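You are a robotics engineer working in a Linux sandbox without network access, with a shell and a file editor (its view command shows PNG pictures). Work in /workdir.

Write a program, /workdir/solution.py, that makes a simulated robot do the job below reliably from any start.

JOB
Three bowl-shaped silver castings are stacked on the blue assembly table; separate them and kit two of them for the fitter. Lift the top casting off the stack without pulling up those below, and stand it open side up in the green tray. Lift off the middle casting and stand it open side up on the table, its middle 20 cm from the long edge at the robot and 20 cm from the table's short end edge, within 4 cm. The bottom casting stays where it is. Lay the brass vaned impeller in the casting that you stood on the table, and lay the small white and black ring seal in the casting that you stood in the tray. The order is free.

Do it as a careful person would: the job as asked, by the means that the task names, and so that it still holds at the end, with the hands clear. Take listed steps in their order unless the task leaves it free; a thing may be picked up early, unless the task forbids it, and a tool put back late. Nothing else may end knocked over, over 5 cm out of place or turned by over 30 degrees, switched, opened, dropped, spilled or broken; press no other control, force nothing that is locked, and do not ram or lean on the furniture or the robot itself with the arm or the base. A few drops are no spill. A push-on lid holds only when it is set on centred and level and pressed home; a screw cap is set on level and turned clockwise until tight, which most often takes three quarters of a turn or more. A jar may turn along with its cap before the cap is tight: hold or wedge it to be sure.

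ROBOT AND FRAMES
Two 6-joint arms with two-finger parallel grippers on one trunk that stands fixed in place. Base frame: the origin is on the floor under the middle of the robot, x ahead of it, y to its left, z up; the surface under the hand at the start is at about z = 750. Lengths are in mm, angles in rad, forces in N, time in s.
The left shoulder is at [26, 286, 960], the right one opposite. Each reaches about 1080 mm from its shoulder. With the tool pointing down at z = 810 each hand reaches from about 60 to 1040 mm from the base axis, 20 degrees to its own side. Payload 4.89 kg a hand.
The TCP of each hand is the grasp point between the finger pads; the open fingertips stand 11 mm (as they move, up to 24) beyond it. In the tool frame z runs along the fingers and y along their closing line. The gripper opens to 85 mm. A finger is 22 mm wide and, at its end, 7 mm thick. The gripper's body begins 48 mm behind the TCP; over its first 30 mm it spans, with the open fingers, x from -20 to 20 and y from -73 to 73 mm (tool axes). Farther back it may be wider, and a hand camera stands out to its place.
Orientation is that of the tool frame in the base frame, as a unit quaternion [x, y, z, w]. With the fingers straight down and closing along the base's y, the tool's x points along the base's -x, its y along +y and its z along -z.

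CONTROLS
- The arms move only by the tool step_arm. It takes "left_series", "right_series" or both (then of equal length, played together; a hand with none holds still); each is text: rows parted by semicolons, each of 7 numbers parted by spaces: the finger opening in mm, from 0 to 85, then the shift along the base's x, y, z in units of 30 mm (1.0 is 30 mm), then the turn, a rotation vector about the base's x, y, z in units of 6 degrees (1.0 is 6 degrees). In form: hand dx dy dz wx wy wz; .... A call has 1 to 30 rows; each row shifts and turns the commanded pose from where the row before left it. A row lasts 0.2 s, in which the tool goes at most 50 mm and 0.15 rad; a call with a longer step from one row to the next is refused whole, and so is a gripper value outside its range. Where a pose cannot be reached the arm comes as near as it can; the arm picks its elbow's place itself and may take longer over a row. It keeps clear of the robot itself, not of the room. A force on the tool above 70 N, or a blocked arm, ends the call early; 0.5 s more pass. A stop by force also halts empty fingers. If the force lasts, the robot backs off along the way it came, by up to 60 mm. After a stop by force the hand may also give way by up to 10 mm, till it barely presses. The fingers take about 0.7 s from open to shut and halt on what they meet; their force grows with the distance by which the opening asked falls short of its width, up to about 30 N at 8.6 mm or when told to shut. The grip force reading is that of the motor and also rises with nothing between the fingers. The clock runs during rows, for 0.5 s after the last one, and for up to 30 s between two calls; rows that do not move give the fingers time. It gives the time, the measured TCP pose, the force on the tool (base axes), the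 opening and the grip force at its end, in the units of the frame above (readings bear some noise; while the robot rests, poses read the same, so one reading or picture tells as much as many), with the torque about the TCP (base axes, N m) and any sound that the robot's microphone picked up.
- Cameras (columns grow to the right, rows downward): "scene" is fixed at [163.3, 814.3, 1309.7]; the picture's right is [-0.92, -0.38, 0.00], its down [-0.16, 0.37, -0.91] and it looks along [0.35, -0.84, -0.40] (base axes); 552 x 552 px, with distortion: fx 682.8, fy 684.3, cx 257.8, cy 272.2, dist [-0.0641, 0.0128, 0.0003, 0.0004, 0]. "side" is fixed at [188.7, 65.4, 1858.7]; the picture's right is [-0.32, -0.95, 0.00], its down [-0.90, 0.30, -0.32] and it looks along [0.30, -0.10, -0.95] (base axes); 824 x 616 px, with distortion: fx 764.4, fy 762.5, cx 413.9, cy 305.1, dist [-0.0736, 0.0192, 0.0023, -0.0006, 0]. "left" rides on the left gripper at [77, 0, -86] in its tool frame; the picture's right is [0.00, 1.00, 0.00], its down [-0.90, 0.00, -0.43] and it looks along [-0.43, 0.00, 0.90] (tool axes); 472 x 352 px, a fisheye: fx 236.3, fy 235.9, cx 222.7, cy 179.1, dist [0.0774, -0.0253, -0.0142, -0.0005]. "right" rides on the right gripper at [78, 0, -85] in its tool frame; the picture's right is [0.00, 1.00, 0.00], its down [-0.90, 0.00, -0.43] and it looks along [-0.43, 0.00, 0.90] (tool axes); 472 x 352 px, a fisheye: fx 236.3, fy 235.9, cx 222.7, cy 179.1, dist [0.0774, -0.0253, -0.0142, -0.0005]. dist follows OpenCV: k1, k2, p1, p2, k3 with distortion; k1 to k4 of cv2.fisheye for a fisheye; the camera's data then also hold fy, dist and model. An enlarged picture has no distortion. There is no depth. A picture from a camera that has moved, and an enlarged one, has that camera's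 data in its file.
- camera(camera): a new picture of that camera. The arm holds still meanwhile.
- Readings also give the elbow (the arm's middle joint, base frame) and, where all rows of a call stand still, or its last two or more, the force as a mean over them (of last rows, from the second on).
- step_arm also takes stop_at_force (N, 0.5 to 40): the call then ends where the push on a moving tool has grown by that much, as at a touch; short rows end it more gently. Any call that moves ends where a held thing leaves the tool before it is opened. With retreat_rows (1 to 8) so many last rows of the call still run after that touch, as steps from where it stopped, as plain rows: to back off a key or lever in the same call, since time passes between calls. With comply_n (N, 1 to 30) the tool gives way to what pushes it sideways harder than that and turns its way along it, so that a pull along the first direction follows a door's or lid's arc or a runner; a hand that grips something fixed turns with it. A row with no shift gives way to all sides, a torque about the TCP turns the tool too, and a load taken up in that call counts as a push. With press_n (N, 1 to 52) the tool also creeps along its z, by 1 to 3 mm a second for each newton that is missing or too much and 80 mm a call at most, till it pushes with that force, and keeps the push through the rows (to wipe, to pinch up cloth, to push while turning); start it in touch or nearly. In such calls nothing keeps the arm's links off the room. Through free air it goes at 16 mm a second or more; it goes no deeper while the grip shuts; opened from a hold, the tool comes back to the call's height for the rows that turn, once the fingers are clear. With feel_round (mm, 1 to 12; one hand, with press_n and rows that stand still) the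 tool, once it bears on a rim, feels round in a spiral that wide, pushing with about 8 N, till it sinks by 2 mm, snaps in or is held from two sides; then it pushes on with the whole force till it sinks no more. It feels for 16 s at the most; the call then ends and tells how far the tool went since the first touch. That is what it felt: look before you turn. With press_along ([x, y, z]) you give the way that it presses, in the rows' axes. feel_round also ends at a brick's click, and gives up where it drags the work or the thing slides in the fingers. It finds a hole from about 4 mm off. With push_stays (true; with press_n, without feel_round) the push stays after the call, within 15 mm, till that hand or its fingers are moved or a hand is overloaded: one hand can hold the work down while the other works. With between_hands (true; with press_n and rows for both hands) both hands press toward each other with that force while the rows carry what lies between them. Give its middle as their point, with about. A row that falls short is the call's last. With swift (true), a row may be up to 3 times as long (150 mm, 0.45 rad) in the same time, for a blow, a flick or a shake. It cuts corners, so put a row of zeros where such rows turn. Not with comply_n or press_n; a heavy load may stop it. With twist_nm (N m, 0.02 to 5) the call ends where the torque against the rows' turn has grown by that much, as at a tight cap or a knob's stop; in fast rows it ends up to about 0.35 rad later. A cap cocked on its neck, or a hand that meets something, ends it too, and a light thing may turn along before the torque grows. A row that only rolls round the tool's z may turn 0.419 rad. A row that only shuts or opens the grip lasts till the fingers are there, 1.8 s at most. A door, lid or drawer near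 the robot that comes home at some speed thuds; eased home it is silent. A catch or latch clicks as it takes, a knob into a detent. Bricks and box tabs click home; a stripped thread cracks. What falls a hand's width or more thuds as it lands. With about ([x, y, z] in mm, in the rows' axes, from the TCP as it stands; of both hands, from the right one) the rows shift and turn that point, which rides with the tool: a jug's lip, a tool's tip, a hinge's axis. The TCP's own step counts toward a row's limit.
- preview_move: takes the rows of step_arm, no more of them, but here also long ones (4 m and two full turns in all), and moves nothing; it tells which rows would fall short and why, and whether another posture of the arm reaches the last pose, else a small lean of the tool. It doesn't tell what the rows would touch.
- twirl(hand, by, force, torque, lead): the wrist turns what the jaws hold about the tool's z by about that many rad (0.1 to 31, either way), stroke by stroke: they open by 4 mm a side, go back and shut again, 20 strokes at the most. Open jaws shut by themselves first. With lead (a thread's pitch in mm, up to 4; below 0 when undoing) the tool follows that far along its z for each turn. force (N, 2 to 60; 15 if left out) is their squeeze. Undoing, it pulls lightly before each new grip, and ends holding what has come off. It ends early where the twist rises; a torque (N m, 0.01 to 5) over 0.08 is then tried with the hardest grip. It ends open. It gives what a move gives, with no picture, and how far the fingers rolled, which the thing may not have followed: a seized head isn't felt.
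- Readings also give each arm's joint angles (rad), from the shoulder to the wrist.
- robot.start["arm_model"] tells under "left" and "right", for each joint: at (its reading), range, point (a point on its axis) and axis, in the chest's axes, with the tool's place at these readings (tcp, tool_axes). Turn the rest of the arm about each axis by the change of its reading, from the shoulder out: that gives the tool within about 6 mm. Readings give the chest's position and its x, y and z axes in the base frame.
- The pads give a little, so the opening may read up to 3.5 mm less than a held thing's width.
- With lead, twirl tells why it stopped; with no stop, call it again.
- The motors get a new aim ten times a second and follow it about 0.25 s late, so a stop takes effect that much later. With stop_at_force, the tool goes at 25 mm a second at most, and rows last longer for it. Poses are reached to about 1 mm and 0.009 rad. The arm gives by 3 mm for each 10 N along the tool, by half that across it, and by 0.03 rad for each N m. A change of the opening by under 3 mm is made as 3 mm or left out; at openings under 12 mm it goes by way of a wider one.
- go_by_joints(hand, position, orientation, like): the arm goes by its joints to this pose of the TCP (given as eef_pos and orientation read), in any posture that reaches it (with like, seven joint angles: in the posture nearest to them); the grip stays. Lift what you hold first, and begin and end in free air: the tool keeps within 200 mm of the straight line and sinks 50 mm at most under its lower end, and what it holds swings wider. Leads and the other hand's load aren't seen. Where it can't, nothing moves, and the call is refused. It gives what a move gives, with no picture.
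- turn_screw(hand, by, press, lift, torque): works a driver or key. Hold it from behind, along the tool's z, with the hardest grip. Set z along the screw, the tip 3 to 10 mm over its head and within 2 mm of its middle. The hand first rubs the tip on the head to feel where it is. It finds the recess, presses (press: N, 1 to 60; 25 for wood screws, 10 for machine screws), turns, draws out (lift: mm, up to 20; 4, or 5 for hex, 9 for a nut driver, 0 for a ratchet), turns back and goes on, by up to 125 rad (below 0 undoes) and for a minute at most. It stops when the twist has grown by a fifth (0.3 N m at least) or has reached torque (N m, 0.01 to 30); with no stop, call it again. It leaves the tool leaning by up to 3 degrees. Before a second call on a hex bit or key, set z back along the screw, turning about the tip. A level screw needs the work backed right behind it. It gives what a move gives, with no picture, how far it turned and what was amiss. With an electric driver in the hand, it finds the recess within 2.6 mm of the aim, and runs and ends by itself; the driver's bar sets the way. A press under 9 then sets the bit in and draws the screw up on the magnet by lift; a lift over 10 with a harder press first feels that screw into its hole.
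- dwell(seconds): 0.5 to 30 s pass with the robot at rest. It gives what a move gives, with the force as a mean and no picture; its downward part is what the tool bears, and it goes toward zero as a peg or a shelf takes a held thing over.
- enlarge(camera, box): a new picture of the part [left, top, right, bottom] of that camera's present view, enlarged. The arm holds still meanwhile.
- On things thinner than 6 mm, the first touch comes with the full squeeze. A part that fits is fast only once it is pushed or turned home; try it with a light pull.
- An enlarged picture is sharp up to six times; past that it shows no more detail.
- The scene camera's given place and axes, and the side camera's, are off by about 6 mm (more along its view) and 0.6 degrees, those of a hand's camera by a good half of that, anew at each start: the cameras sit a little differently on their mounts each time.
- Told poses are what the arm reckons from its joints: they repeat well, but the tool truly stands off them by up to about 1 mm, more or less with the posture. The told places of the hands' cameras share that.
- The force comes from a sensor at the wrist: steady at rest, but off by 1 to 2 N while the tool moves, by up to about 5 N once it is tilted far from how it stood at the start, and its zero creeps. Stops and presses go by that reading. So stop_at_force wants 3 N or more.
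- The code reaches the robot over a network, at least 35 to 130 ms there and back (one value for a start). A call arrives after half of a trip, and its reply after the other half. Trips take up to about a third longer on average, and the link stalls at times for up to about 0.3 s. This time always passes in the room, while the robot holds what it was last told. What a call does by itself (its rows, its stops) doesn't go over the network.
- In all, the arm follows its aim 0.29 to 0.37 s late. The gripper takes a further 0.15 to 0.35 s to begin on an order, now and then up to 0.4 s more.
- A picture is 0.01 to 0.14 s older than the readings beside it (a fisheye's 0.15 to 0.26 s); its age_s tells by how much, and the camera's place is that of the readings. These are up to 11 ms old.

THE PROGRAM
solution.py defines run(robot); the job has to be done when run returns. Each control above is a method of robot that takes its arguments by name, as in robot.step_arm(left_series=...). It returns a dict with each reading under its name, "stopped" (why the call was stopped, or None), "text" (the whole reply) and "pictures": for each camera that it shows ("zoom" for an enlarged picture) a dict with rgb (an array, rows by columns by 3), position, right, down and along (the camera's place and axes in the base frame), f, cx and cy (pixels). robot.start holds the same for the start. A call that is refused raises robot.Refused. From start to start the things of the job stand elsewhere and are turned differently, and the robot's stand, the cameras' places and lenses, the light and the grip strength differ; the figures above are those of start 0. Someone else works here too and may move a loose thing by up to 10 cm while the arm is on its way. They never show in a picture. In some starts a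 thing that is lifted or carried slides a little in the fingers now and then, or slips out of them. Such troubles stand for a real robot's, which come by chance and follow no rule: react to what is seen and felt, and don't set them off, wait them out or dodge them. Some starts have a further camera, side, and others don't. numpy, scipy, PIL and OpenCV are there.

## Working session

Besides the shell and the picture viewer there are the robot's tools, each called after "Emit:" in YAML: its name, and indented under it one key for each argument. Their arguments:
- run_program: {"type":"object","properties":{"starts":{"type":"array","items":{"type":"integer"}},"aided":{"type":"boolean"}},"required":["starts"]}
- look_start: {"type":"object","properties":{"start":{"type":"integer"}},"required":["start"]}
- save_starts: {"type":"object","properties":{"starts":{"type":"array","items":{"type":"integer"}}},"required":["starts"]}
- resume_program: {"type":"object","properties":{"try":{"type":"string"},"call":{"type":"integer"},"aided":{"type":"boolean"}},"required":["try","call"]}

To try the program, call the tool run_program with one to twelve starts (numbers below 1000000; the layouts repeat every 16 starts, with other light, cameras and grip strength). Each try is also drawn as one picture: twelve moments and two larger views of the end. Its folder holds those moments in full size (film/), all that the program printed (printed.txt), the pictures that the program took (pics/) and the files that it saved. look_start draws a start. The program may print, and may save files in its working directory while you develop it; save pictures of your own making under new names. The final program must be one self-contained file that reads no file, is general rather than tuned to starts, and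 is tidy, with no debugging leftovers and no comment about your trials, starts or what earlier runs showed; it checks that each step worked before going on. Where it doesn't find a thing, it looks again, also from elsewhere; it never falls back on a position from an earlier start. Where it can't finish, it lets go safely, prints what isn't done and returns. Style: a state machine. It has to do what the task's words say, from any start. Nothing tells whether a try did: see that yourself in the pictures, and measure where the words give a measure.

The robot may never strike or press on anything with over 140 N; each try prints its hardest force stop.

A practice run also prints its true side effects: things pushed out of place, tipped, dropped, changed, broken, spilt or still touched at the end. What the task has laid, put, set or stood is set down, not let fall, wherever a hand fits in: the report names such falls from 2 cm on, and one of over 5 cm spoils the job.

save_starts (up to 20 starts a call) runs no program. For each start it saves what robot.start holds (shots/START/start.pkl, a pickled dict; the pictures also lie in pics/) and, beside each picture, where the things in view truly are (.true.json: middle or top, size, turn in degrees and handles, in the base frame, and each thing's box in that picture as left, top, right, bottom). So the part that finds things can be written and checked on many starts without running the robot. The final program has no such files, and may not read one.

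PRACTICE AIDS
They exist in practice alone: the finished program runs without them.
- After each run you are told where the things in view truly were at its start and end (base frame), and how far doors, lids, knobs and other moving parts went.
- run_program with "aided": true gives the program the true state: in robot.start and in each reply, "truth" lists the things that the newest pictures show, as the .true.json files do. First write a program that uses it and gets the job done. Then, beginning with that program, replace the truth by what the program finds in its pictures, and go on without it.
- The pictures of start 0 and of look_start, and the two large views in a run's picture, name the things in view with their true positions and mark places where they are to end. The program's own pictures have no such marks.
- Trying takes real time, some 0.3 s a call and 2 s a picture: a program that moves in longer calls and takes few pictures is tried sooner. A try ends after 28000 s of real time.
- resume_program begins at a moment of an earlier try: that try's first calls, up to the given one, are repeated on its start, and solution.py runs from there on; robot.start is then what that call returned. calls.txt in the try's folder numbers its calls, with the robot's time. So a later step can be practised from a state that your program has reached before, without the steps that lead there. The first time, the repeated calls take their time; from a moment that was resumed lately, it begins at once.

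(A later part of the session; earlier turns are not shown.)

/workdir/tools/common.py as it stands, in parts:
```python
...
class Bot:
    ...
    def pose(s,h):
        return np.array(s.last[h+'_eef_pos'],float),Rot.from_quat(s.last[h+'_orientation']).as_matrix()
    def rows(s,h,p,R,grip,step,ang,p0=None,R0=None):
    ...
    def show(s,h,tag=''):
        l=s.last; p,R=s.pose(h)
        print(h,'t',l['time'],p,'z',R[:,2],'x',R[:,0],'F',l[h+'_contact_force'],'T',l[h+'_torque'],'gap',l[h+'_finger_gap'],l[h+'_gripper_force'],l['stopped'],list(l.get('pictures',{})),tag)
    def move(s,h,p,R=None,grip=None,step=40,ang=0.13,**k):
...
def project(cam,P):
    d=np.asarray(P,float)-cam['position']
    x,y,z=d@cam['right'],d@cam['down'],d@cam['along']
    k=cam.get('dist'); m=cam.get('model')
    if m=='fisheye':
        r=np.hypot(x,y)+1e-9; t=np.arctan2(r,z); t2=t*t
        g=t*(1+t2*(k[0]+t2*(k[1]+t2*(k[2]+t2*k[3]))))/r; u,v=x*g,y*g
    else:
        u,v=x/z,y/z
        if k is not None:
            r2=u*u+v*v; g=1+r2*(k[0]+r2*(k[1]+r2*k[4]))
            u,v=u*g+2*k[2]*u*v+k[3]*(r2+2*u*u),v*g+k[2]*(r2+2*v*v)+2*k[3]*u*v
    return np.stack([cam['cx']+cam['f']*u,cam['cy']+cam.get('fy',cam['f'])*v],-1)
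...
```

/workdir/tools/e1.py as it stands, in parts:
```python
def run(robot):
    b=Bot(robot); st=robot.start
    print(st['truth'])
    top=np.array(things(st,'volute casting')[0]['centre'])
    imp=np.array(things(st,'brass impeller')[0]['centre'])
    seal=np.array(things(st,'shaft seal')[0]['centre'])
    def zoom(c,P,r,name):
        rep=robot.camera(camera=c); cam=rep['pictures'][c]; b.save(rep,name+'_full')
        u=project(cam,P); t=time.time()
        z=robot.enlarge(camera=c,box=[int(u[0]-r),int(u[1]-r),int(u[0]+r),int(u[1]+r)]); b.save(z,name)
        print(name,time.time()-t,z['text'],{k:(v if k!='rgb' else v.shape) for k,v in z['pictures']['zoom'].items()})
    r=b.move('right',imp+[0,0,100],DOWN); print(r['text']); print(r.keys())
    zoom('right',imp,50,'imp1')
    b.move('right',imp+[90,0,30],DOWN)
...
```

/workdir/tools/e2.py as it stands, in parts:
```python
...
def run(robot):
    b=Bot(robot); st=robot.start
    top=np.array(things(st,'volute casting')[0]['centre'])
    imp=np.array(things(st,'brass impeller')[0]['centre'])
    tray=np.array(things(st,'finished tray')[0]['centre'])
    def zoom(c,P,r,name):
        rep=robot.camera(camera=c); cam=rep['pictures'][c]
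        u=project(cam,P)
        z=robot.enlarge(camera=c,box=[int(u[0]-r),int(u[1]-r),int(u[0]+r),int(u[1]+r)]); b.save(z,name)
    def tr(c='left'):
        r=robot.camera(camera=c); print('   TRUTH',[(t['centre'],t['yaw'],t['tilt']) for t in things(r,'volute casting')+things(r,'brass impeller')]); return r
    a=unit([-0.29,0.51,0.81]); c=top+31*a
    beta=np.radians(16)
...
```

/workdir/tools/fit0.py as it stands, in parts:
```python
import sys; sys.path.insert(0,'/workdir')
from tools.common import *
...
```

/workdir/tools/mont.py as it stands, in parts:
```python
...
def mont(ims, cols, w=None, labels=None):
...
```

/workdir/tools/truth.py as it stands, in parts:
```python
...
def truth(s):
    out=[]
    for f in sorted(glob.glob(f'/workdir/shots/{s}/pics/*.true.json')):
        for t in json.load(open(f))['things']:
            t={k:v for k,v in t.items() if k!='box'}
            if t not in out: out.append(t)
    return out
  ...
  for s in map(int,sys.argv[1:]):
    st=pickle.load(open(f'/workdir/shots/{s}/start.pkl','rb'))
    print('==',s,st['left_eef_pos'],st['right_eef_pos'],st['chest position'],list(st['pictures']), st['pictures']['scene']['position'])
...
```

```bash
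mkdir -p /workdir/src; cd /workdir; cat > src/a_head.py <<'E'
"""Unstack two castings and kit them with an impeller and a seal.

The left hand takes the top casting to the tray and lays the seal in it. The right hand takes the
middle casting to its spot on the table and lays the impeller in it. Everything is found in camera
pictures. Lengths are in mm, angles in rad and forces in N, in the base frame unless said otherwise.
"""
from dataclasses import dataclass
from enum import Enum, auto

import cv2
import numpy as np
from scipy.optimize import least_squares
from scipy.spatial.transform import Rotation

TABLE_Z = 750.0
SPOT_FROM_EDGES = 200.0

RIM_OUTER, RIM_INNER, BODY_RADIUS = 74.8, 58.5, 66.0
CASTING_HEIGHT, CASTING_DEPTH, CASTING_WEIGHT = 62.0, 55.0, 4.4

TRAY_HALF = np.array([129.0, 99.0])
TRAY_WALL, TRAY_HEIGHT, TRAY_FLOOR = 6.0, 40.0, 4.0

UP = np.array([0.0, 0.0, 1.0])
FINGERS_DOWN = np.diag([-1.0, 1.0, -1.0])


# ---------------------------------------------------------------------------------------- geometry

def unit(v):
    v = np.asarray(v, float)
    return v / np.maximum(np.linalg.norm(v, axis=-1, keepdims=True), 1e-9)


def heading(angle):
    return np.array([np.cos(angle), np.sin(angle), 0.0])


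def at_height(point, z):
    return np.array([point[0], point[1], z], float)


def flat_distance(a, b):
    return float(np.hypot(a[0] - b[0], a[1] - b[1]))


def swing(a, b):
    """The shortest rotation that takes direction a to direction b."""
    pivot = np.cross(a, b)
    return Rotation.from_rotvec(unit(pivot) * np.arctan2(np.linalg.norm(pivot), a @ b))


def hoop(axis, count):
    """Unit vectors all round an axis, or round each of an array of axes."""
    first = unit(np.cross(axis, [0.936, 0.352, 0.0]))[..., None, :]
    second = np.cross(axis[..., None, :], first)
    angles = np.arange(count)[:, None] * 2 * np.pi / count
    return np.cos(angles) * first + np.sin(angles) * second


def tool_frame(yaw, pointing=-UP):
    """The tool's axes: turned by yaw about the vertical, then leant to point the given way."""
    turn = swing(-UP, unit(pointing)) * Rotation.from_rotvec(UP * yaw)
    return turn.as_matrix() @ FINGERS_DOWN


def yaw_of(frame):
    x_axis = swing(frame[:, 2], -UP).apply(frame[:, 0].copy())
    return float(np.arctan2(-x_axis[1], -x_axis[0]))


def tip_reach(opening):
    """How far the fingertips stand beyond the TCP; the fingers swing on links as they shut."""
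    return np.sqrt(57.5 ** 2 - (opening / 2 - 5.7) ** 2) - 33.0


def gripper_boxes(opening):
    """Finger, knuckle, linkage, body and camera as (low, high) corners in tool x, |y| and z."""
    half, tip, back = opening / 2, tip_reach(opening), -300.0
    return np.array([[[-11, half, back], [11, half + 13, tip]],
                     [[-18, half, back], [18, half + 32, tip - 40]],
                     [[-20, 0, back], [20, 73, -48]],
                     [[-60, 0, back], [42, 45, -65]],
                     [[30, 0, back], [102, 22, -68]]], float)


@dataclass
class Rim:
    """A casting, by the middle of its flange's top face and the way that it opens."""
    centre: np.ndarray
    axis: np.ndarray
    score: float = 0.0

    @property
    def base(self):
        return self.centre - CASTING_HEIGHT * self.axis

    @property
    def tilt(self):
        return float(np.arccos(np.clip(self.axis[2], -1, 1)))

    @property
    def lowest(self):
        return self.base[2] - BODY_RADIUS * np.sin(self.tilt)

    def moved(self, position, frame):
        return Rim(position + frame @ self.centre, frame @ self.axis, self.score)

    def seen_from(self, position, frame):
        return self.moved(-frame.T @ position, frame.T)

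    def outline(self):
        spokes = hoop(self.axis, 72)
        rings = [(RIM_OUTER, 0), (RIM_INNER, 0), (RIM_OUTER, 8), (BODY_RADIUS, 35), (BODY_RADIUS, 60)]
        return np.vstack([self.centre - depth * self.axis + radius * spokes for radius, depth in rings])


@dataclass
class Tray:
    centre: np.ndarray
    yaw: float

    def local(self, point):
        offset = at_height(point - self.centre, 0)
        return np.array([offset @ heading(self.yaw), offset @ heading(self.yaw + np.pi / 2)])

    def point(self, along, across):
        return self.centre + along * heading(self.yaw) + across * heading(self.yaw + np.pi / 2)

    def room(self, point):
        """The distance from a point to the nearest wall's inner face; below zero outside."""
        return float(np.min(TRAY_HALF - TRAY_WALL - np.abs(self.local(point))))

    def outline(self):
        run = np.linspace(-1, 1, 45)
        edges = [(t, s) for s in (-1, 1) for t in run] + [(s, t) for s in (-1, 1) for t in run]
        return np.array([self.point(*(half * edge)) + TRAY_HEIGHT * UP
                         for half in (TRAY_HALF, TRAY_HALF - TRAY_WALL) for edge in edges])


E
cat > src/b_vision.py <<'E'
# ------------------------------------------------------------------------------------------ vision

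class View:
    """One picture with its camera's geometry, its colour masks and the pixels that can be trusted."""

    def __init__(self, picture, tool=None):
        self.origin = np.array(picture["position"], float)
        self.axes = np.array([picture[key] for key in ("right", "down", "along")], float)
        self.focal = np.array([picture["f"], picture.get("fy", picture["f"])], float)
        self.middle = np.array([picture["cx"], picture["cy"]], float)
        self.fisheye = picture.get("model") == "fisheye"
        self.dist = np.array(picture.get("dist", np.zeros(5)), float)
        self.rgb = cv2.GaussianBlur(np.asarray(picture["rgb"], np.float32), (0, 0), 0.8)
        self.size = np.array(self.rgb.shape[1::-1])
        self.clear = self._clear_pixels(tool)
        red, green, blue = np.moveaxis(self.rgb / (self.rgb.sum(2, keepdims=True) + 20), 2, 0)
        self.green = (green - np.maximum(red, blue) > 0.05) & self.clear
        self.blue = (blue - red > 0.14) & (blue > green) & self.clear
        self.brass = (red - blue > 0.14) & (green - blue > 0.08) & self.clear

    def _clear_pixels(self, tool):
        """Masks out the lens's dark corners and, for a hand camera, the hand's own gripper."""
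        columns, rows = np.meshgrid(np.arange(1.5, self.size[0], 4), np.arange(1.5, self.size[1], 4))
        rays = self.rays(np.column_stack([columns.ravel(), rows.ravel()]))
        hidden = rays @ self.axes[2] < 0.5
        if tool is not None:
            position, frame, opening = tool
            origin, rays = (self.origin - position) @ frame, rays @ frame + 1e-9
            for corners in gripper_boxes(opening)[:3]:
                for side in (1, -1):
                    spans = (corners[:, None] * [1, side, 1] - origin) / rays
                    hidden |= np.maximum(spans.min(0).max(1), 0) < spans.max(0).min(1)
        hidden = cv2.dilate(hidden.reshape(columns.shape).astype(np.uint8), np.ones((5, 5), np.uint8))
        clear = cv2.resize(hidden, tuple(map(int, self.size)), interpolation=cv2.INTER_NEAREST) == 0
        clear[[0, 1, -2, -1]] = clear[:, [0, 1, -2, -1]] = False
        return clear

    def project(self, points):
        local = (points - self.origin) @ self.axes.T
        xy, depth, k = local[..., :2], local[..., 2:], self.dist
        if self.fisheye:
            radius = np.hypot(xy[..., :1], xy[..., 1:]) + 1e-9
            angle = np.minimum(np.arctan2(radius, depth), 1.4)
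            a2 = angle * angle
            xy = xy * (angle * (1 + a2 * (k[0] + a2 * (k[1] + a2 * (k[2] + a2 * k[3])))) / radius)
        else:
            xy = np.clip(xy / np.maximum(depth, 1.0), -1.2, 1.2)
            r2 = (xy * xy).sum(-1, keepdims=True)
            skew = k[[3, 2]]
            xy = xy * (1 + r2 * (k[0] + r2 * (k[1] + r2 * k[4])) + 2 * (xy @ skew)[..., None]) + r2 * skew
        return self.middle + self.focal * xy

    def rays(self, pixels):
        xy = ((np.asarray(pixels, float) - self.middle) / self.focal).reshape(-1, 1, 2)
        undistort = cv2.fisheye.undistortPoints if self.fisheye else cv2.undistortPoints
        xy = undistort(xy, np.eye(3), self.dist).reshape(-1, 2)
        return unit(np.column_stack([xy, np.ones(len(xy))]) @ self.axes)

    def on_level(self, pixels, z):
        """Where the pixels' rays meet the level plane at height z."""
        rays = self.rays(pixels)
        return self.origin + rays * ((z - self.origin[2]) / np.minimum(rays[:, 2:], -1e-3))

    def pick(self, image, pixels):
        index = np.clip(pixels + 0.5, 0, self.size - 1).astype(int)
        return image[index[..., 1], index[..., 0]]

    def sample(self, pixels):
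        grid = pixels.reshape(-1, pixels.shape[-2], 2).astype(np.float32)
        colours = cv2.remap(self.rgb, grid, None, cv2.INTER_LINEAR, borderMode=cv2.BORDER_REPLICATE)
        return colours.reshape(pixels.shape[:-1] + (3,))

    def border(self, inside, outside):
        """The pixels on the edge of one mask that have the other mask just beyond them."""
        edge = inside & (cv2.erode(inside.astype(np.uint8), np.ones((3, 3), np.uint8)) == 0)
        soft = cv2.GaussianBlur(inside.astype(np.float32), (0, 0), 2.0)
        pixels = np.argwhere(edge)[:, ::-1].astype(float)
        outward = -unit(np.stack(np.gradient(soft)[::-1], -1)[edge])
        keep = self.pick(outside, pixels + 3 * outward) & self.pick(outside, pixels + 5 * outward)
        return (pixels + 0.5 * outward)[keep], outward[keep]


def blobs(mask, smallest, bridge=3):
    """The connected parts of a mask, with their holes filled, as contours; the largest first."""
    closed = cv2.morphologyEx(mask.astype(np.uint8), cv2.MORPH_CLOSE, np.ones((bridge, bridge), np.uint8))
    contours = cv2.findContours(closed, cv2.RETR_EXTERNAL, cv2.CHAIN_APPROX_NONE)[0]
    return sorted((c for c in contours if cv2.contourArea(c) >= smallest), key=cv2.contourArea, reverse=True)


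def filled(contours, shape):
    return cv2.drawContours(np.zeros(shape, np.uint8), contours, -1, 1, cv2.FILLED) > 0


def find_table_corner(views):
    """The corner where the table's edge at the robot meets its short end, and the table's yaw."""
    points, outwards, tops = [], [], []
    for view in views:
        table = filled(blobs(view.blue, 1500, 7), view.blue.shape)
        pixels, outward = view.border(table, view.clear & ~table & ~view.green)
        if len(pixels):
            points.append(view.on_level(pixels, TABLE_Z))
            outwards.append(unit(view.on_level(pixels + outward, TABLE_Z) - points[-1]))
            tops.append(view.on_level(np.argwhere(table)[::40, ::-1], TABLE_Z))
    if not points:
        return None
    points, outwards, tops = np.vstack(points), np.vstack(outwards), np.vstack(tops)
    near = np.linalg.norm(points[:, :2], axis=1) < 1100

    def edge(inward):
        offsets = points[near & (outwards @ inward < -0.85)] @ inward
        offsets = offsets[offsets < np.percentile(tops @ inward, 2) + 15]
        if not len(offsets):
            return 0, 0.0
        votes = np.abs(offsets[:, None] - offsets[::3]) < 4
        best = votes[:, votes.sum(0).argmax()]
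        return int(best.sum()), float(offsets[best].mean())

    trials = [(edge(heading(yaw)), edge(heading(yaw + np.pi / 2)), yaw) for yaw in np.radians(np.arange(-30, 30, 0.5))]
    (long_votes, ahead), (end_votes, aside), yaw = max(trials, key=lambda t: t[0][0] + t[1][0])
    if min(long_votes, end_votes) < 50:
        return None
    return at_height(ahead * heading(yaw) + aside * heading(yaw + np.pi / 2), TABLE_Z), yaw


def find_tray(views):
    """Fits the tray's box so that the rays along its green outline just graze it."""
    levels = TABLE_Z + np.linspace(0, TRAY_HEIGHT, 5)
    outline, inside = [], []
    for view in views:
        green = filled(blobs(view.green, 400), view.green.shape)
        pixels = view.border(green, view.clear & ~green & (view.rgb[..., 2] > 1.15 * view.rgb[..., 0]))[0]
        for store, part in ((outline, pixels[::3]), (inside, np.argwhere(green)[::97, ::-1])):
            if len(part):
                store.append(np.stack([view.on_level(part, z)[:, :2] for z in levels]))
    if not outline or not inside:
        return None
    outline, inside = np.concatenate(outline, 1), np.concatenate(inside, 1)

    def beyond(pose, traces):
        cos, sin = np.cos(pose[2]), np.sin(pose[2])
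        local = (traces - pose[:2]) @ np.array([[cos, -sin], [sin, cos]])
        return (np.abs(local) - TRAY_HALF).max(-1).min(0)

    def misfit(pose):
        return np.concatenate([beyond(pose, outline), np.maximum(beyond(pose, inside), 0)])

    middle = np.median(inside[2], axis=0)
    shifts = np.arange(-80, 81, 20)
    seeds = [np.array([middle[0] + dx, middle[1] + dy, yaw])
             for dx in shifts for dy in shifts for yaw in np.radians(np.arange(0, 180, 10))]
    seeds.sort(key=lambda pose: np.minimum(np.abs(misfit(pose)), 25).sum())
    fits = [least_squares(misfit, seed, loss="cauchy", f_scale=3, x_scale=[1, 1, 0.01]) for seed in seeds[:6]]
    pose = min(fits, key=lambda fit: fit.cost).x
    tray = Tray(at_height(pose, TABLE_Z), float(pose[2]))
    grazing = outline[2, np.abs(beyond(pose, outline)) < 6]
    if len(grazing) < max(30, 0.6 * outline.shape[1]):
        return None
    spans = np.ptp([tray.local(at_height(point, 0)) for point in grazing], axis=0)
    return tray if spans.min() > 100 else None


def rim_circles(centre, axis, count):
    spokes = hoop(axis, count)
    return centre + np.stack([RIM_OUTER * spokes, RIM_INNER * spokes])


def rim_edges(view, pixels, reach):
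    """For each point of the projected circles: its normal, and the offset to the likeliest edge."""
    along = unit(np.roll(pixels, -1, 1) - np.roll(pixels, 1, 1))
    normals = along[..., ::-1] * [1, -1]
    steps = np.arange(-reach, reach + 0.1, 0.5)
    colours = view.sample(pixels[..., None, :] + normals[..., None, :] * steps[:, None])
    slope = np.linalg.norm(colours[..., 2:, :] - colours[..., :-2, :], axis=-1) / (colours[..., 1:-1, :].mean(-1) + 30)
    middle = slope[..., 1:-1]
    peaks = (middle >= slope[..., 2:]) & (middle > slope[..., :-2]) & (middle > 0.035)
    merit = peaks * np.sqrt(middle) * np.exp(-(steps[2:-2] / reach) ** 2)
    return normals, steps[2:-2][merit.argmax(-1)], merit.max(-1) > 0


def refine_rim(views, rim, reaches=(7, 5, 4, 3, 3)):
    """Draws the flange's two circles onto the pictures' edges and scores how well they lie there.

    Each picture may shift a little, which takes up the error in its camera's told place."""
    spokes = hoop(rim.axis, 4)[:2]

    def circles(x):
        points = rim_circles(rim.centre + x[:3], unit(rim.axis + x[3:5] @ spokes / RIM_OUTER), 72)
        return [view.project(points) + shift for view, shift in zip(views, x[5:].reshape(-1, 2))]

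    x = np.zeros(5 + 2 * len(views))
    prior = np.diag([0.02] * 5 + [1.0] * (len(x) - 5))
    for reach in reaches:
        now = circles(x)
        nudged = [circles(x + step) for step in 0.1 * np.eye(len(x))]
        rows, targets = [prior], [-prior @ x]
        for i, view in enumerate(views):
            normals, offsets, found = rim_edges(view, now[i], reach)
            found &= view.pick(view.clear, now[i])
            weight = 1 / np.sqrt(1 + (offsets[found] / (0.3 * reach)) ** 2)
            slopes = np.stack([((n[i] - now[i]) * normals).sum(-1)[found] / 0.1 for n in nudged], -1)
            rows.append(slopes * weight[:, None])
            targets.append(offsets[found] * weight)
        x = x + np.linalg.lstsq(np.vstack(rows), np.concatenate(targets), rcond=None)[0]

    result = Rim(rim.centre + x[:3], unit(rim.axis + x[3:5] @ spokes / RIM_OUTER))
    hits = seen = 0
    for view, pixels in zip(views, circles(x)):
        if unit(view.origin - result.centre) @ result.axis > 0.3:
            _, offsets, found = rim_edges(view, pixels, 3)
            flange = pixels.mean(0)
            visible = view.pick(view.clear, pixels)
            grey = ~view.pick(view.blue | view.green, flange)
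            hits += (found & visible & grey & (np.abs(offsets) <= 1)).sum()
            seen += visible.sum()
    result.score = hits / max(seen, 80)
    return result


def edge_distances(view):
    """For eight directions, each pixel's distance to the nearest edge that runs that way."""
    image = np.clip(90 * np.log((view.rgb + 30) / 30), 0, 255).astype(np.uint8)
    edges = (cv2.Canny(image, 14, 30, L2gradient=True) > 0) & view.clear
    dx, dy = (cv2.Sobel(image, cv2.CV_32F, *order) for order in ((1, 0), (0, 1)))
    runs = 0.5 * np.arctan2(2 * (dx * dy).sum(2), (dx * dx - dy * dy).sum(2)) + np.pi / 2
    return np.stack([cv2.distanceTransform((~edges | (np.cos(2 * (runs - way)) < 0.7)).astype(np.uint8), cv2.DIST_L2, 3)
                     for way in np.arange(8) * np.pi / 8], -1)


def find_rims(views, low, high, tilt_limit=np.radians(50), around=UP):
    """The castings whose rims have their middles in a box, the clearest first."""
    centres = np.stack(np.meshgrid(*(np.arange(a, b + 1, 9.0) for a, b in zip(low, high))), -1).reshape(-1, 3)
    patch = np.vstack([np.zeros(3), 40 * hoop(around, 6)])
    grey_votes = np.zeros(len(centres))
    for view in views:
        pixels = view.project(centres[:, None] + patch)
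        coloured = view.pick(view.blue | view.green, pixels)
        grey_votes += (view.pick(view.clear, pixels) & ~coloured).sum(1) - 3 * coloured.sum(1)
    order = np.argsort(-grey_votes)[:2500]
    centres = centres[order[grey_votes[order] >= 5]]
    if not len(centres):
        return []

    pitch = np.radians(10)
    axes = np.vstack([around] + [np.cos(tilt) * around + np.sin(tilt) * hoop(around, int(2 * np.pi * np.sin(tilt) / pitch))
                                 for tilt in np.arange(pitch, tilt_limit + 0.01, pitch)])
    merit = np.zeros((len(axes), len(centres)))
    for view in views:
        distances = edge_distances(view)
        coloured = view.blue | view.green
        slack = 8 * view.focal[0] / np.linalg.norm(centres - view.origin, axis=1)[:, None]
        for row, axis in zip(merit, axes):
            pixels = view.project(rim_circles(np.zeros(3), axis, 16)[:, None] + centres[:, None])
            along = np.roll(pixels, -1, 2) - np.roll(pixels, 1, 2)
            ways = np.round(np.arctan2(along[..., 1], along[..., 0]) * 8 / np.pi).astype(int) % 8
            index = np.clip(pixels + 0.5, 0, view.size - 1).astype(int)
            closeness = np.maximum(1 - distances[index[..., 1], index[..., 0], ways] / slack, 0)
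            score = closeness.mean((0, 2)) - 0.5 * view.pick(coloured, pixels.mean(0)).mean(1)
            row += score * np.clip(unit(view.origin - centres) @ axis, 0, 0.7)

    seeds = []
    for a, c in zip(*np.unravel_index(np.argsort(-merit, axis=None)[:1500], merit.shape)):
        seed = Rim(centres[c], axes[a])
        if len(seeds) < 30 and all(np.linalg.norm(seed.centre - s.centre) > 14 or seed.axis @ s.axis < 0.96 for s in seeds):
            seeds.append(seed)
    rims = []
    for rim in sorted((refine_rim(views, seed) for seed in seeds), key=lambda r: -r.score):
        if all(np.linalg.norm(rim.centre - other.centre) > 100 for other in rims):
            rims.append(rim)
    return rims


def find_impellers(view, support):
    """The middles of the brass discs of the impeller's size that lie on a level."""
    found = []
    for contour in blobs(view.brass, 40, 5):
        outline = view.on_level(cv2.convexHull(contour)[:, 0], support + 4)[:, :2].astype(np.float32)
        middle, radius = cv2.minEnclosingCircle(outline)
        if 25 < radius < 38 and cv2.contourArea(outline) > 0.6 * np.pi * radius ** 2:
            found.append((at_height(middle, support), 1 - abs(radius - 30) / 20))
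    return sorted(found, key=lambda f: -f[1])


def find_seals(view, support):
    """The middles of the small white rings with a dark bore that stand on a level."""
    top = support + 18
    pixels = np.argwhere(view.clear)[:, ::-1]
    white = view.rgb.min(2)
    pixels = pixels[view.pick(cv2.dilate(white, np.ones((25, 25), np.uint8)) > 1.3 * white + 20, pixels)]
    if not len(pixels):
        return []
    centres = view.on_level(pixels, top)
    centres = centres[np.linalg.norm(centres - view.origin, axis=1) < 1500]
    spokes = hoop(UP, 12)
    ring, bore, outside = (view.pick(white, view.project(centres[:, None] + r * spokes)) for r in (9.0, 2.5, 16.5))
    bright = np.sort(ring, axis=1)[:, 1]
    contrast = (bright - np.maximum(bore.mean(1), np.sort(outside, axis=1)[:, 8])) / (bright + 30)
    found = []
    for i in np.argsort(-contrast)[:300]:
        if contrast[i] > 0.12 and all(flat_distance(centres[i], other) > 25 for other, _ in found):
            peak = (np.linalg.norm(centres - centres[i], axis=1) < 5) & (contrast > 0.8 * contrast[i])
            found.append((at_height(centres[peak].mean(0), support), float(contrast[i])))
    return found


E
cat > tools/t_vis.py <<'E'
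import sys,pickle,time; sys.path.insert(0,'/workdir')
exec(open('src/a_head.py').read()+open('src/b_vision.py').read())
from tools.truth import truth
np.set_printoptions(precision=1,suppress=True,linewidth=200)
what=sys.argv[1]
for s in map(int,sys.argv[2:]):
    st=pickle.load(open(f'shots/{s}/start.pkl','rb')); T=sum((truth(s%16+k) for k in (0,16,32)),[])
    g=lambda n:[t for t in T if t['name']==n and 'centre' in t]
    V={h:View(st['pictures'][h],(np.array(st[h+'_eef_pos']),Rotation.from_quat(st[h+'_orientation']).as_matrix(),st[h+'_finger_gap'])) for h in('left','right')}
    top=np.array(max((t['centre'] for t in g('volute casting')),key=lambda c:c[2])); out=[s]; t0=time.time()
    if 'c' in what:
        r=find_table_corner(V.values()); out+=['corner',None if r is None else ((r[0]-top-[-217,-425,0])[:2],round(np.degrees(r[1]),1))]
    if 't' in what:
        r=find_tray(V.values()); tt=g('finished tray')
        out+=['tray',None if r is None or not tt else ((r.centre-tt[0]['centre'])[:2],round((np.degrees(r.yaw)-tt[0]['yaw']+90)%180-90,1))]
    if 'r' in what:
        a=unit([-.29,.51,.81])
        out+=['rim']+[(r.centre-31*r.axis-top,round(float(np.degrees(np.arccos(r.axis@a))),1),round(float(r.score),2)) for r in find_rims(list(V.values()),[300,-300,805],[800,300,960])[:3]]
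    if 'p' in what:
        for n,f in(('brass impeller',find_impellers),('shaft seal',find_seals)):
            out+=[n[:5]]+[[((p-g(n)[0]['centre'])[:2],round(q,2)) for p,q in f(v,750)[:3]] for v in V.values()]
    print(' '.join(map(str,out)).replace('array','').replace('np.float64',''),'%.1fs'%(time.time()-t0),flush=True)
E
python3 tools/t_vis.py ctr $(seq 0 27)
```

```text
0 corner (([-2. ,  4.9]), (0.0)) tray (([-3.6,  3.5]), (0.3)) rim (([-4. ,  2.1, -3.4]), 3.7, 0.81) 2.3s
1 corner None tray None rim (([-7. , -1.5, -1.6]), 4.1, 0.76) 1.8s
2 corner (([-3.2,  5.4]), (-0.5)) tray (([-4.1, -4.3]), (-0.9)) rim (([-2.7, -1.8, -5.5]), 4.2, 0.83) 2.5s
3 corner (([-3.5,  8. ]), (-0.5)) tray None rim (([-1.4, -2.3, -3.5]), 1.2, 0.98) 2.5s
4 corner (([-1.2, -5.3]), (0.0)) tray (([ 4. , -4.1]), (1.0)) rim (([-0.9,  0.2, -1.2]), 4.8, 0.8) 2.6s
5 corner (([0.9, 3. ]), (0.5)) tray (([-4.1, -3.8]), (0.8)) rim (([  1.3, -12.3, -34. ]), 30.4, 0.63) 2.4s
6 corner (([-8. , -0.8]), (0.0)) tray (([-9. ,  1.8]), (-0.3)) rim (([ -1.3, -16.5, -58.7]), 16.5, 0.65) 2.4s
7 corner (([-1.8,  1.5]), (-1.0)) tray None rim (([ -0.2,  -1.1, -10.8]), 5.5, 0.75) 1.9s
8 corner (([-5. ,  1.8]), (0.0)) tray (([-1. , -4.5]), (0.2)) rim (([-6.4, -4.8, -0.8]), 7.0, 0.97) 2.1s
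9 corner None tray (([5.7, 4.9]), (0.5)) rim (([  1.9,   8.3, -15.9]), 19.9, 0.57) 2.3s
10 corner None tray (([ 4.5, -1.4]), (-0.4)) rim (([ 4.4,  0.7, -8. ]), 5.3, 0.73) 1.9s
11 corner (([6.8, 0.8]), (0.0)) tray None rim (([ 3.4,  0.8, -3.7]), 8.0, 0.72) 2.2s
12 corner (([2.5, 2.3]), (0.0)) tray (([-2.4,  0.7]), (0.9)) rim (([  4.5,   5.6, -30.8]), 28.6, 0.6) 2.2s
13 corner (([-6. ,  2.8]), (-0.5)) tray None rim (([-2.9, -0.7, -1.5]), 8.3, 0.74) 2.3s
14 corner (([3.3, 4.7]), (0.0)) tray (([-2.4,  3.1]), (-0.1)) rim (([-1.3,  1.2,  2.1]), 4.3, 0.92) 2.4s
15 corner (([2.9, 9.7]), (-0.5)) tray (([ 6. , -5.8]), (0.6)) rim (([ 5.9, -0.2, -2.4]), 6.4, 0.76) 2.4s
16 corner (([-3.9, -6.9]), (-0.5)) tray (([ 4.9, -0.6]), (0.3)) rim (([ 4.8,  0.4, -4.7]), 5.0, 0.84) 1.9s
17 corner (([-3.1,  5.1]), (-0.5)) tray None rim (([-2. , -0.4,  4.2]), 6.0, 0.76) 2.3s
18 corner (([0.9, 4.3]), (0.0)) tray (([-0.2,  6.1]), (-1.2)) rim (([-1.7,  1.9,  2.1]), 3.9, 0.84) 2.1s
19 corner (([3. , 2.9]), (0.0)) tray (([ 0.4, -3.7]), (0.9)) rim (([ 1.6, -0.9, -0.7]), 2.9, 0.99) 2.2s
20 corner (([2.9, 6.9]), (0.0)) tray (([ 1.2, -1. ]), (1.1)) rim (([-0.5,  0.8, -2. ]), 1.2, 0.95) 2.2s
21 corner (([ 3.3, -0.3]), (0.0)) tray (([2. , 2.3]), (0.6)) rim (([ 5.3, -6.3, -1.7]), 13.1, 0.94) 2.2s
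22 corner (([-5.9,  7.5]), (-0.5)) tray (([-3.4,  1.8]), (-0.5)) rim (([-5.3, -3. ,  4.6]), 4.9, 0.87) 2.3s
23 corner (([-4.5,  2.4]), (0.0)) tray None rim (([-6.8, -1. , -2.7]), 7.5, 0.76) 1.9s
24 corner None tray (([-5.8,  0.8]), (0.0)) rim (([  1.2,  -8.7, -31.8]), 28.4, 0.58) 1.9s
25 corner None tray (([3.5, 1.8]), (0.3)) rim (([-5. ,  2.5,  3.4]), 3.2, 0.97) (([ 15. , -59.8, -82.1]), 7.0, 0.46) 2.4s
26 corner None tray (([3.9, 1.3]), (-0.6)) rim (([  4.2,  10.2, -16.8]), 5.2, 0.62) (([   7.6,  -14.7, -122.5]), 14.6, 0.47) 2.3s
27 corner (([-0.1,  1.4]), (0.0)) tray (([-3.7,  4.9]), (-0.0)) rim (([-2.1,  2.2, -2.9]), 0.6, 0.94) 2.3s
```

```bash
cd /workdir; cat > tools/dbg.py <<'E'
import sys,pickle,time; sys.path.insert(0,'/workdir')
exec(open('src/a_head.py').read()+open('src/b_vision.py').read())
from tools.mont import mont
def views(s):
    st=pickle.load(open(f'shots/{s}/start.pkl','rb'))
    return [View(st['pictures'][h],(np.array(st[h+'_eef_pos']),Rotation.from_quat(st[h+'_orientation']).as_matrix(),st[h+'_finger_gap'])) for h in('left','right')]
def pic(v):
    im=v.rgb[:,:,::-1].astype(np.uint8).copy(); im[~v.clear]=im[~v.clear]//2+np.array([60,0,60],np.uint8); return im
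def dots(im,px,col):
    for u in np.asarray(px).reshape(-1,2):
        if 0<=u[0]<im.shape[1]-1 and 0<=u[1]<im.shape[0]-1: im[int(u[1]+.5),int(u[0]+.5)]=col
E
cat > /tmp/d.py <<'E'
exec(open('tools/dbg.py').read())
ims=[]
for s in (1,3,7,13):
    for view in views(s):
        im=pic(view)
        green = filled(blobs(view.green, 400), view.green.shape)
        pixels = view.border(green, view.clear & ~green & (view.rgb[..., 2] > 1.15 * view.rgb[..., 0]))[0]
        dots(im,pixels,(0,0,255)); ims.append(im)
cv2.imwrite('v/a.png',mont(ims,4))
E
python3 /tmp/d.py
```

```text
(no output)
```

View /workdir/v/a.png

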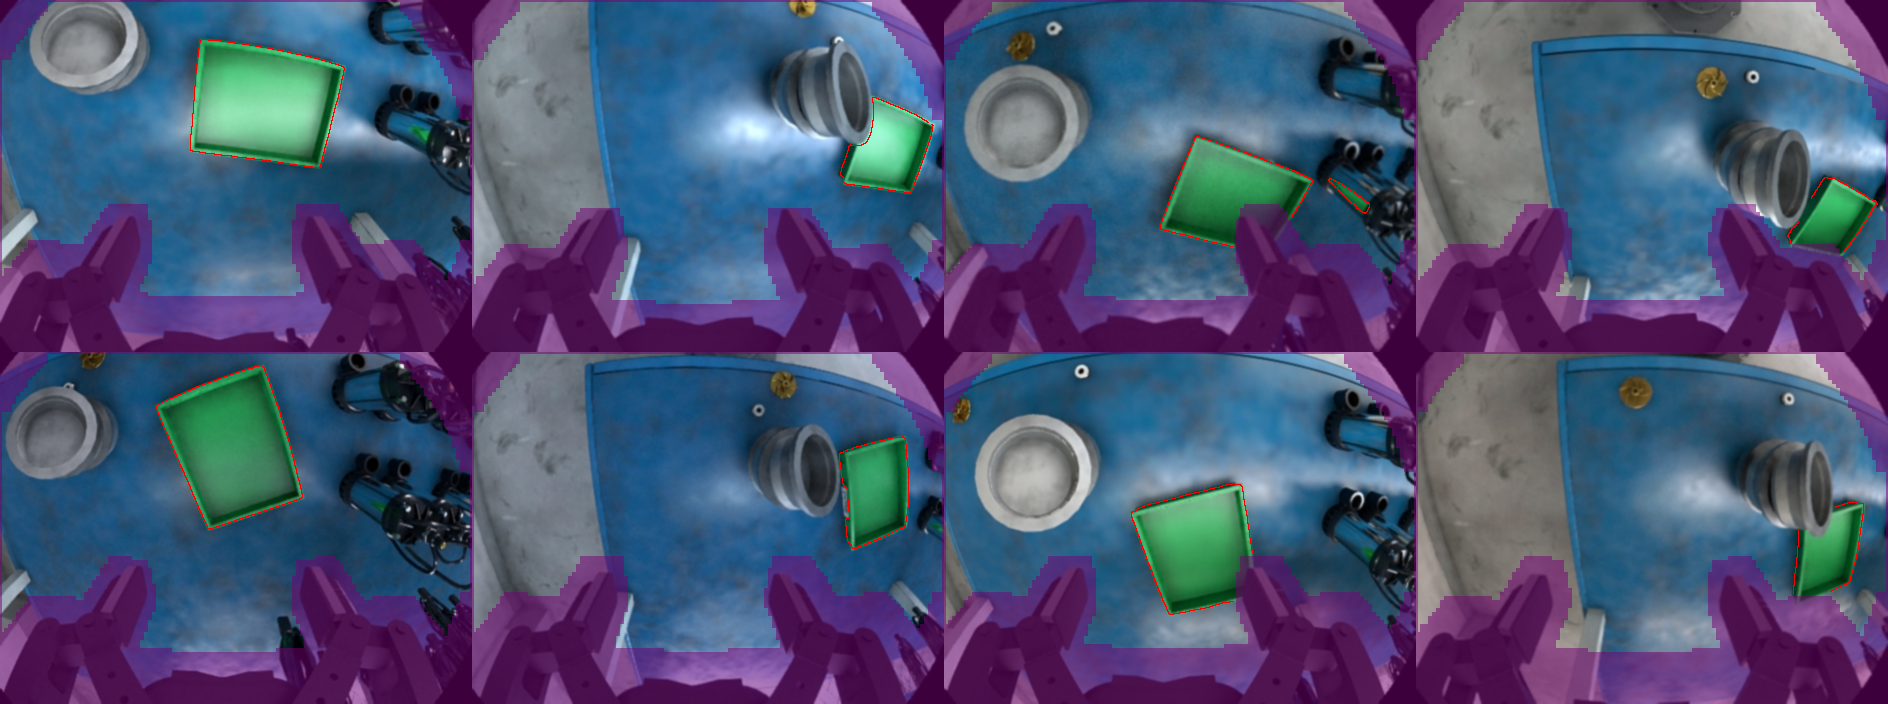

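```bash
cd /workdir; cat > /tmp/d.py <<'E'
exec(open('tools/dbg.py').read())
from tools.truth import truth
np.set_printoptions(precision=1,suppress=True,linewidth=200)
R=[]
for s in range(48):
    T=sum((truth(s%16+k) for k in (0,16,32)),[]); tt=[t for t in T if t['name']=='finished tray' and 'centre' in t]
    if not tt: continue
    view=views(s)[0]
    green = filled(blobs(view.green, 400)[:1], view.green.shape)
    pixels = view.border(green, view.clear & ~green & (view.rgb[..., 2] > 1.15 * view.rgb[..., 0]))[0]
    tr=np.stack([view.on_level(pixels,z)[:,:2] for z in np.linspace(750,790,5)])
    def f(p):
        c,s_=np.cos(p[2]),np.sin(p[2]); l=(tr-p[:2])@np.array([[c,-s_],[s_,c]])
        return (np.abs(l)-p[3:5]+6*np.linspace(1,0,5)[:,None,None]).max(-1).min(0)
    x0=np.r_[tt[0]['centre'][:2],np.radians(tt[0]['yaw']),130,100]
    r=least_squares(f,x0,loss='cauchy',f_scale=2); R.append(np.r_[r.x[:2]-x0[:2],r.x[3:],np.median(abs(r.fun))])
R=np.array(R); print(np.percentile(R,[5,50,95],axis=0))
E
python3 /tmp/d.py; python3 tools/t_vis.py p $(seq 0 20)
```

```text
[[ -7.9  -5.4 127.  102.6   0.6]
 [ -2.6  -1.7 134.7 104.9   0.7]
 [  3.9   2.2 137.5 106.9   0.9]]
0 brass [] [(([-4.1,  0.5]), 0.86)] shaft [(([-1.3,  3.2]), 0.57)] [] 0.3s
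1 brass [] [(([-6.1, -0.1]), 0.87)] shaft [] [] 0.2s
2 brass [] [(([-3.6, -5.1]), 0.95)] shaft [] [(([-2.8, -3.3]), 0.56)] 0.2s
3 brass [(([ 0., -1.]), 0.94)] [(([-2.9,  1.3]), 0.89)] shaft [(([ 0.8, -0.4]), 0.52)] [(([-3.,  1.]), 0.61)] 0.2s
4 brass [(([4.5, 4.2]), 0.89)] [(([-2.3, -4.7]), 0.9)] shaft [(([1.9, 0.7]), 0.68)] [(([-1.7, -4.3]), 0.59)] 0.2s
5 brass [(([-3.7, -1.2]), 1.0)] [(([-2.9, -3. ]), 0.97)] shaft [(([-7. , -0.5]), 0.64)] [(([-2.1, -3.7]), 0.49)] 0.2s
6 brass [] [(([-9., -2.]), 0.94)] shaft [(([0.3, 0.3]), 0.67)] [(([-11.2,  -0.9]), 0.33)] 0.2s
7 brass [(([0.6, 5.1]), 0.92)] [(([ 4. , -4.7]), 0.85)] shaft [] [(([ 2.3, -4.4]), 0.58)] 0.2s
8 brass [(([-7.5, -2.7]), 0.9)] [] shaft [(([-6.3, -1.6]), 0.58)] [(([ 3.3, -2. ]), 0.37)] 0.2s
9 brass [(([1.9, 3.6]), 0.97)] [(([-0., -2.]), 0.94)] shaft [] [(([ 0.5, -3.3]), 0.21)] 0.2s
10 brass [] [(([ 0.2, -1.2]), 0.91)] shaft [] [(([-0.2,  0.8]), 0.31)] 0.2s
11 brass [(([ 6. , -0.9]), 0.98)] [(([-9.4, -1.3]), 0.97)] shaft [(([ 3. , -1.6]), 0.48)] [] 0.2s
12 brass [(([-0.2,  2. ]), 0.87)] [(([0.5, 0.2]), 0.92)] shaft [(([-1.6,  2.4]), 0.22)] [(([ 1.1, -0.3]), 0.61)] 0.2s
13 brass [(([ 2.3, -0.4]), 0.98)] [(([-5. ,  0.2]), 0.93)] shaft [(([-0.5, -0.9]), 0.73)] [(([-5.9,  7.6]), 0.45)] 0.2s
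14 brass [(([0.2, 0.9]), 0.97)] [] shaft [(([-0.4,  0.3]), 0.72)] [] 0.2s
15 brass [(([6.6, 0.2]), 1.0)] [] shaft [(([ 3.6, -1.2]), 0.57)] [] 0.2s
16 brass [(([5.3, 1.8]), 0.98)] [(([-3.3, -6.2]), 0.87)] shaft [(([1.3, 0.5]), 0.41)] [] 0.2s
17 brass [(([-4.2, -1.3]), 0.97)] [] shaft [(([-2.9, -0.8]), 0.54)] [] 0.2s
18 brass [(([-1.7,  0.7]), 0.9)] [(([0.1, 2.9]), 0.88)] shaft [(([-1. ,  0.9]), 0.4)] [(([0.2, 2.9]), 0.42)] 0.2s
19 brass [(([ 3.9, -0.9]), 0.9)] [(([1.3, 0.9]), 0.95)] shaft [(([ 2.5, -1.2]), 0.46)] [(([1.6, 0.9]), 0.37)] 0.2s
20 brass [(([-0.3,  1.4]), 0.98)] [(([2.1, 2.8]), 0.89)] shaft [(([-0.4, -0.2]), 0.64)] [(([0.7, 0.5]), 0.61)] 0.2s
```

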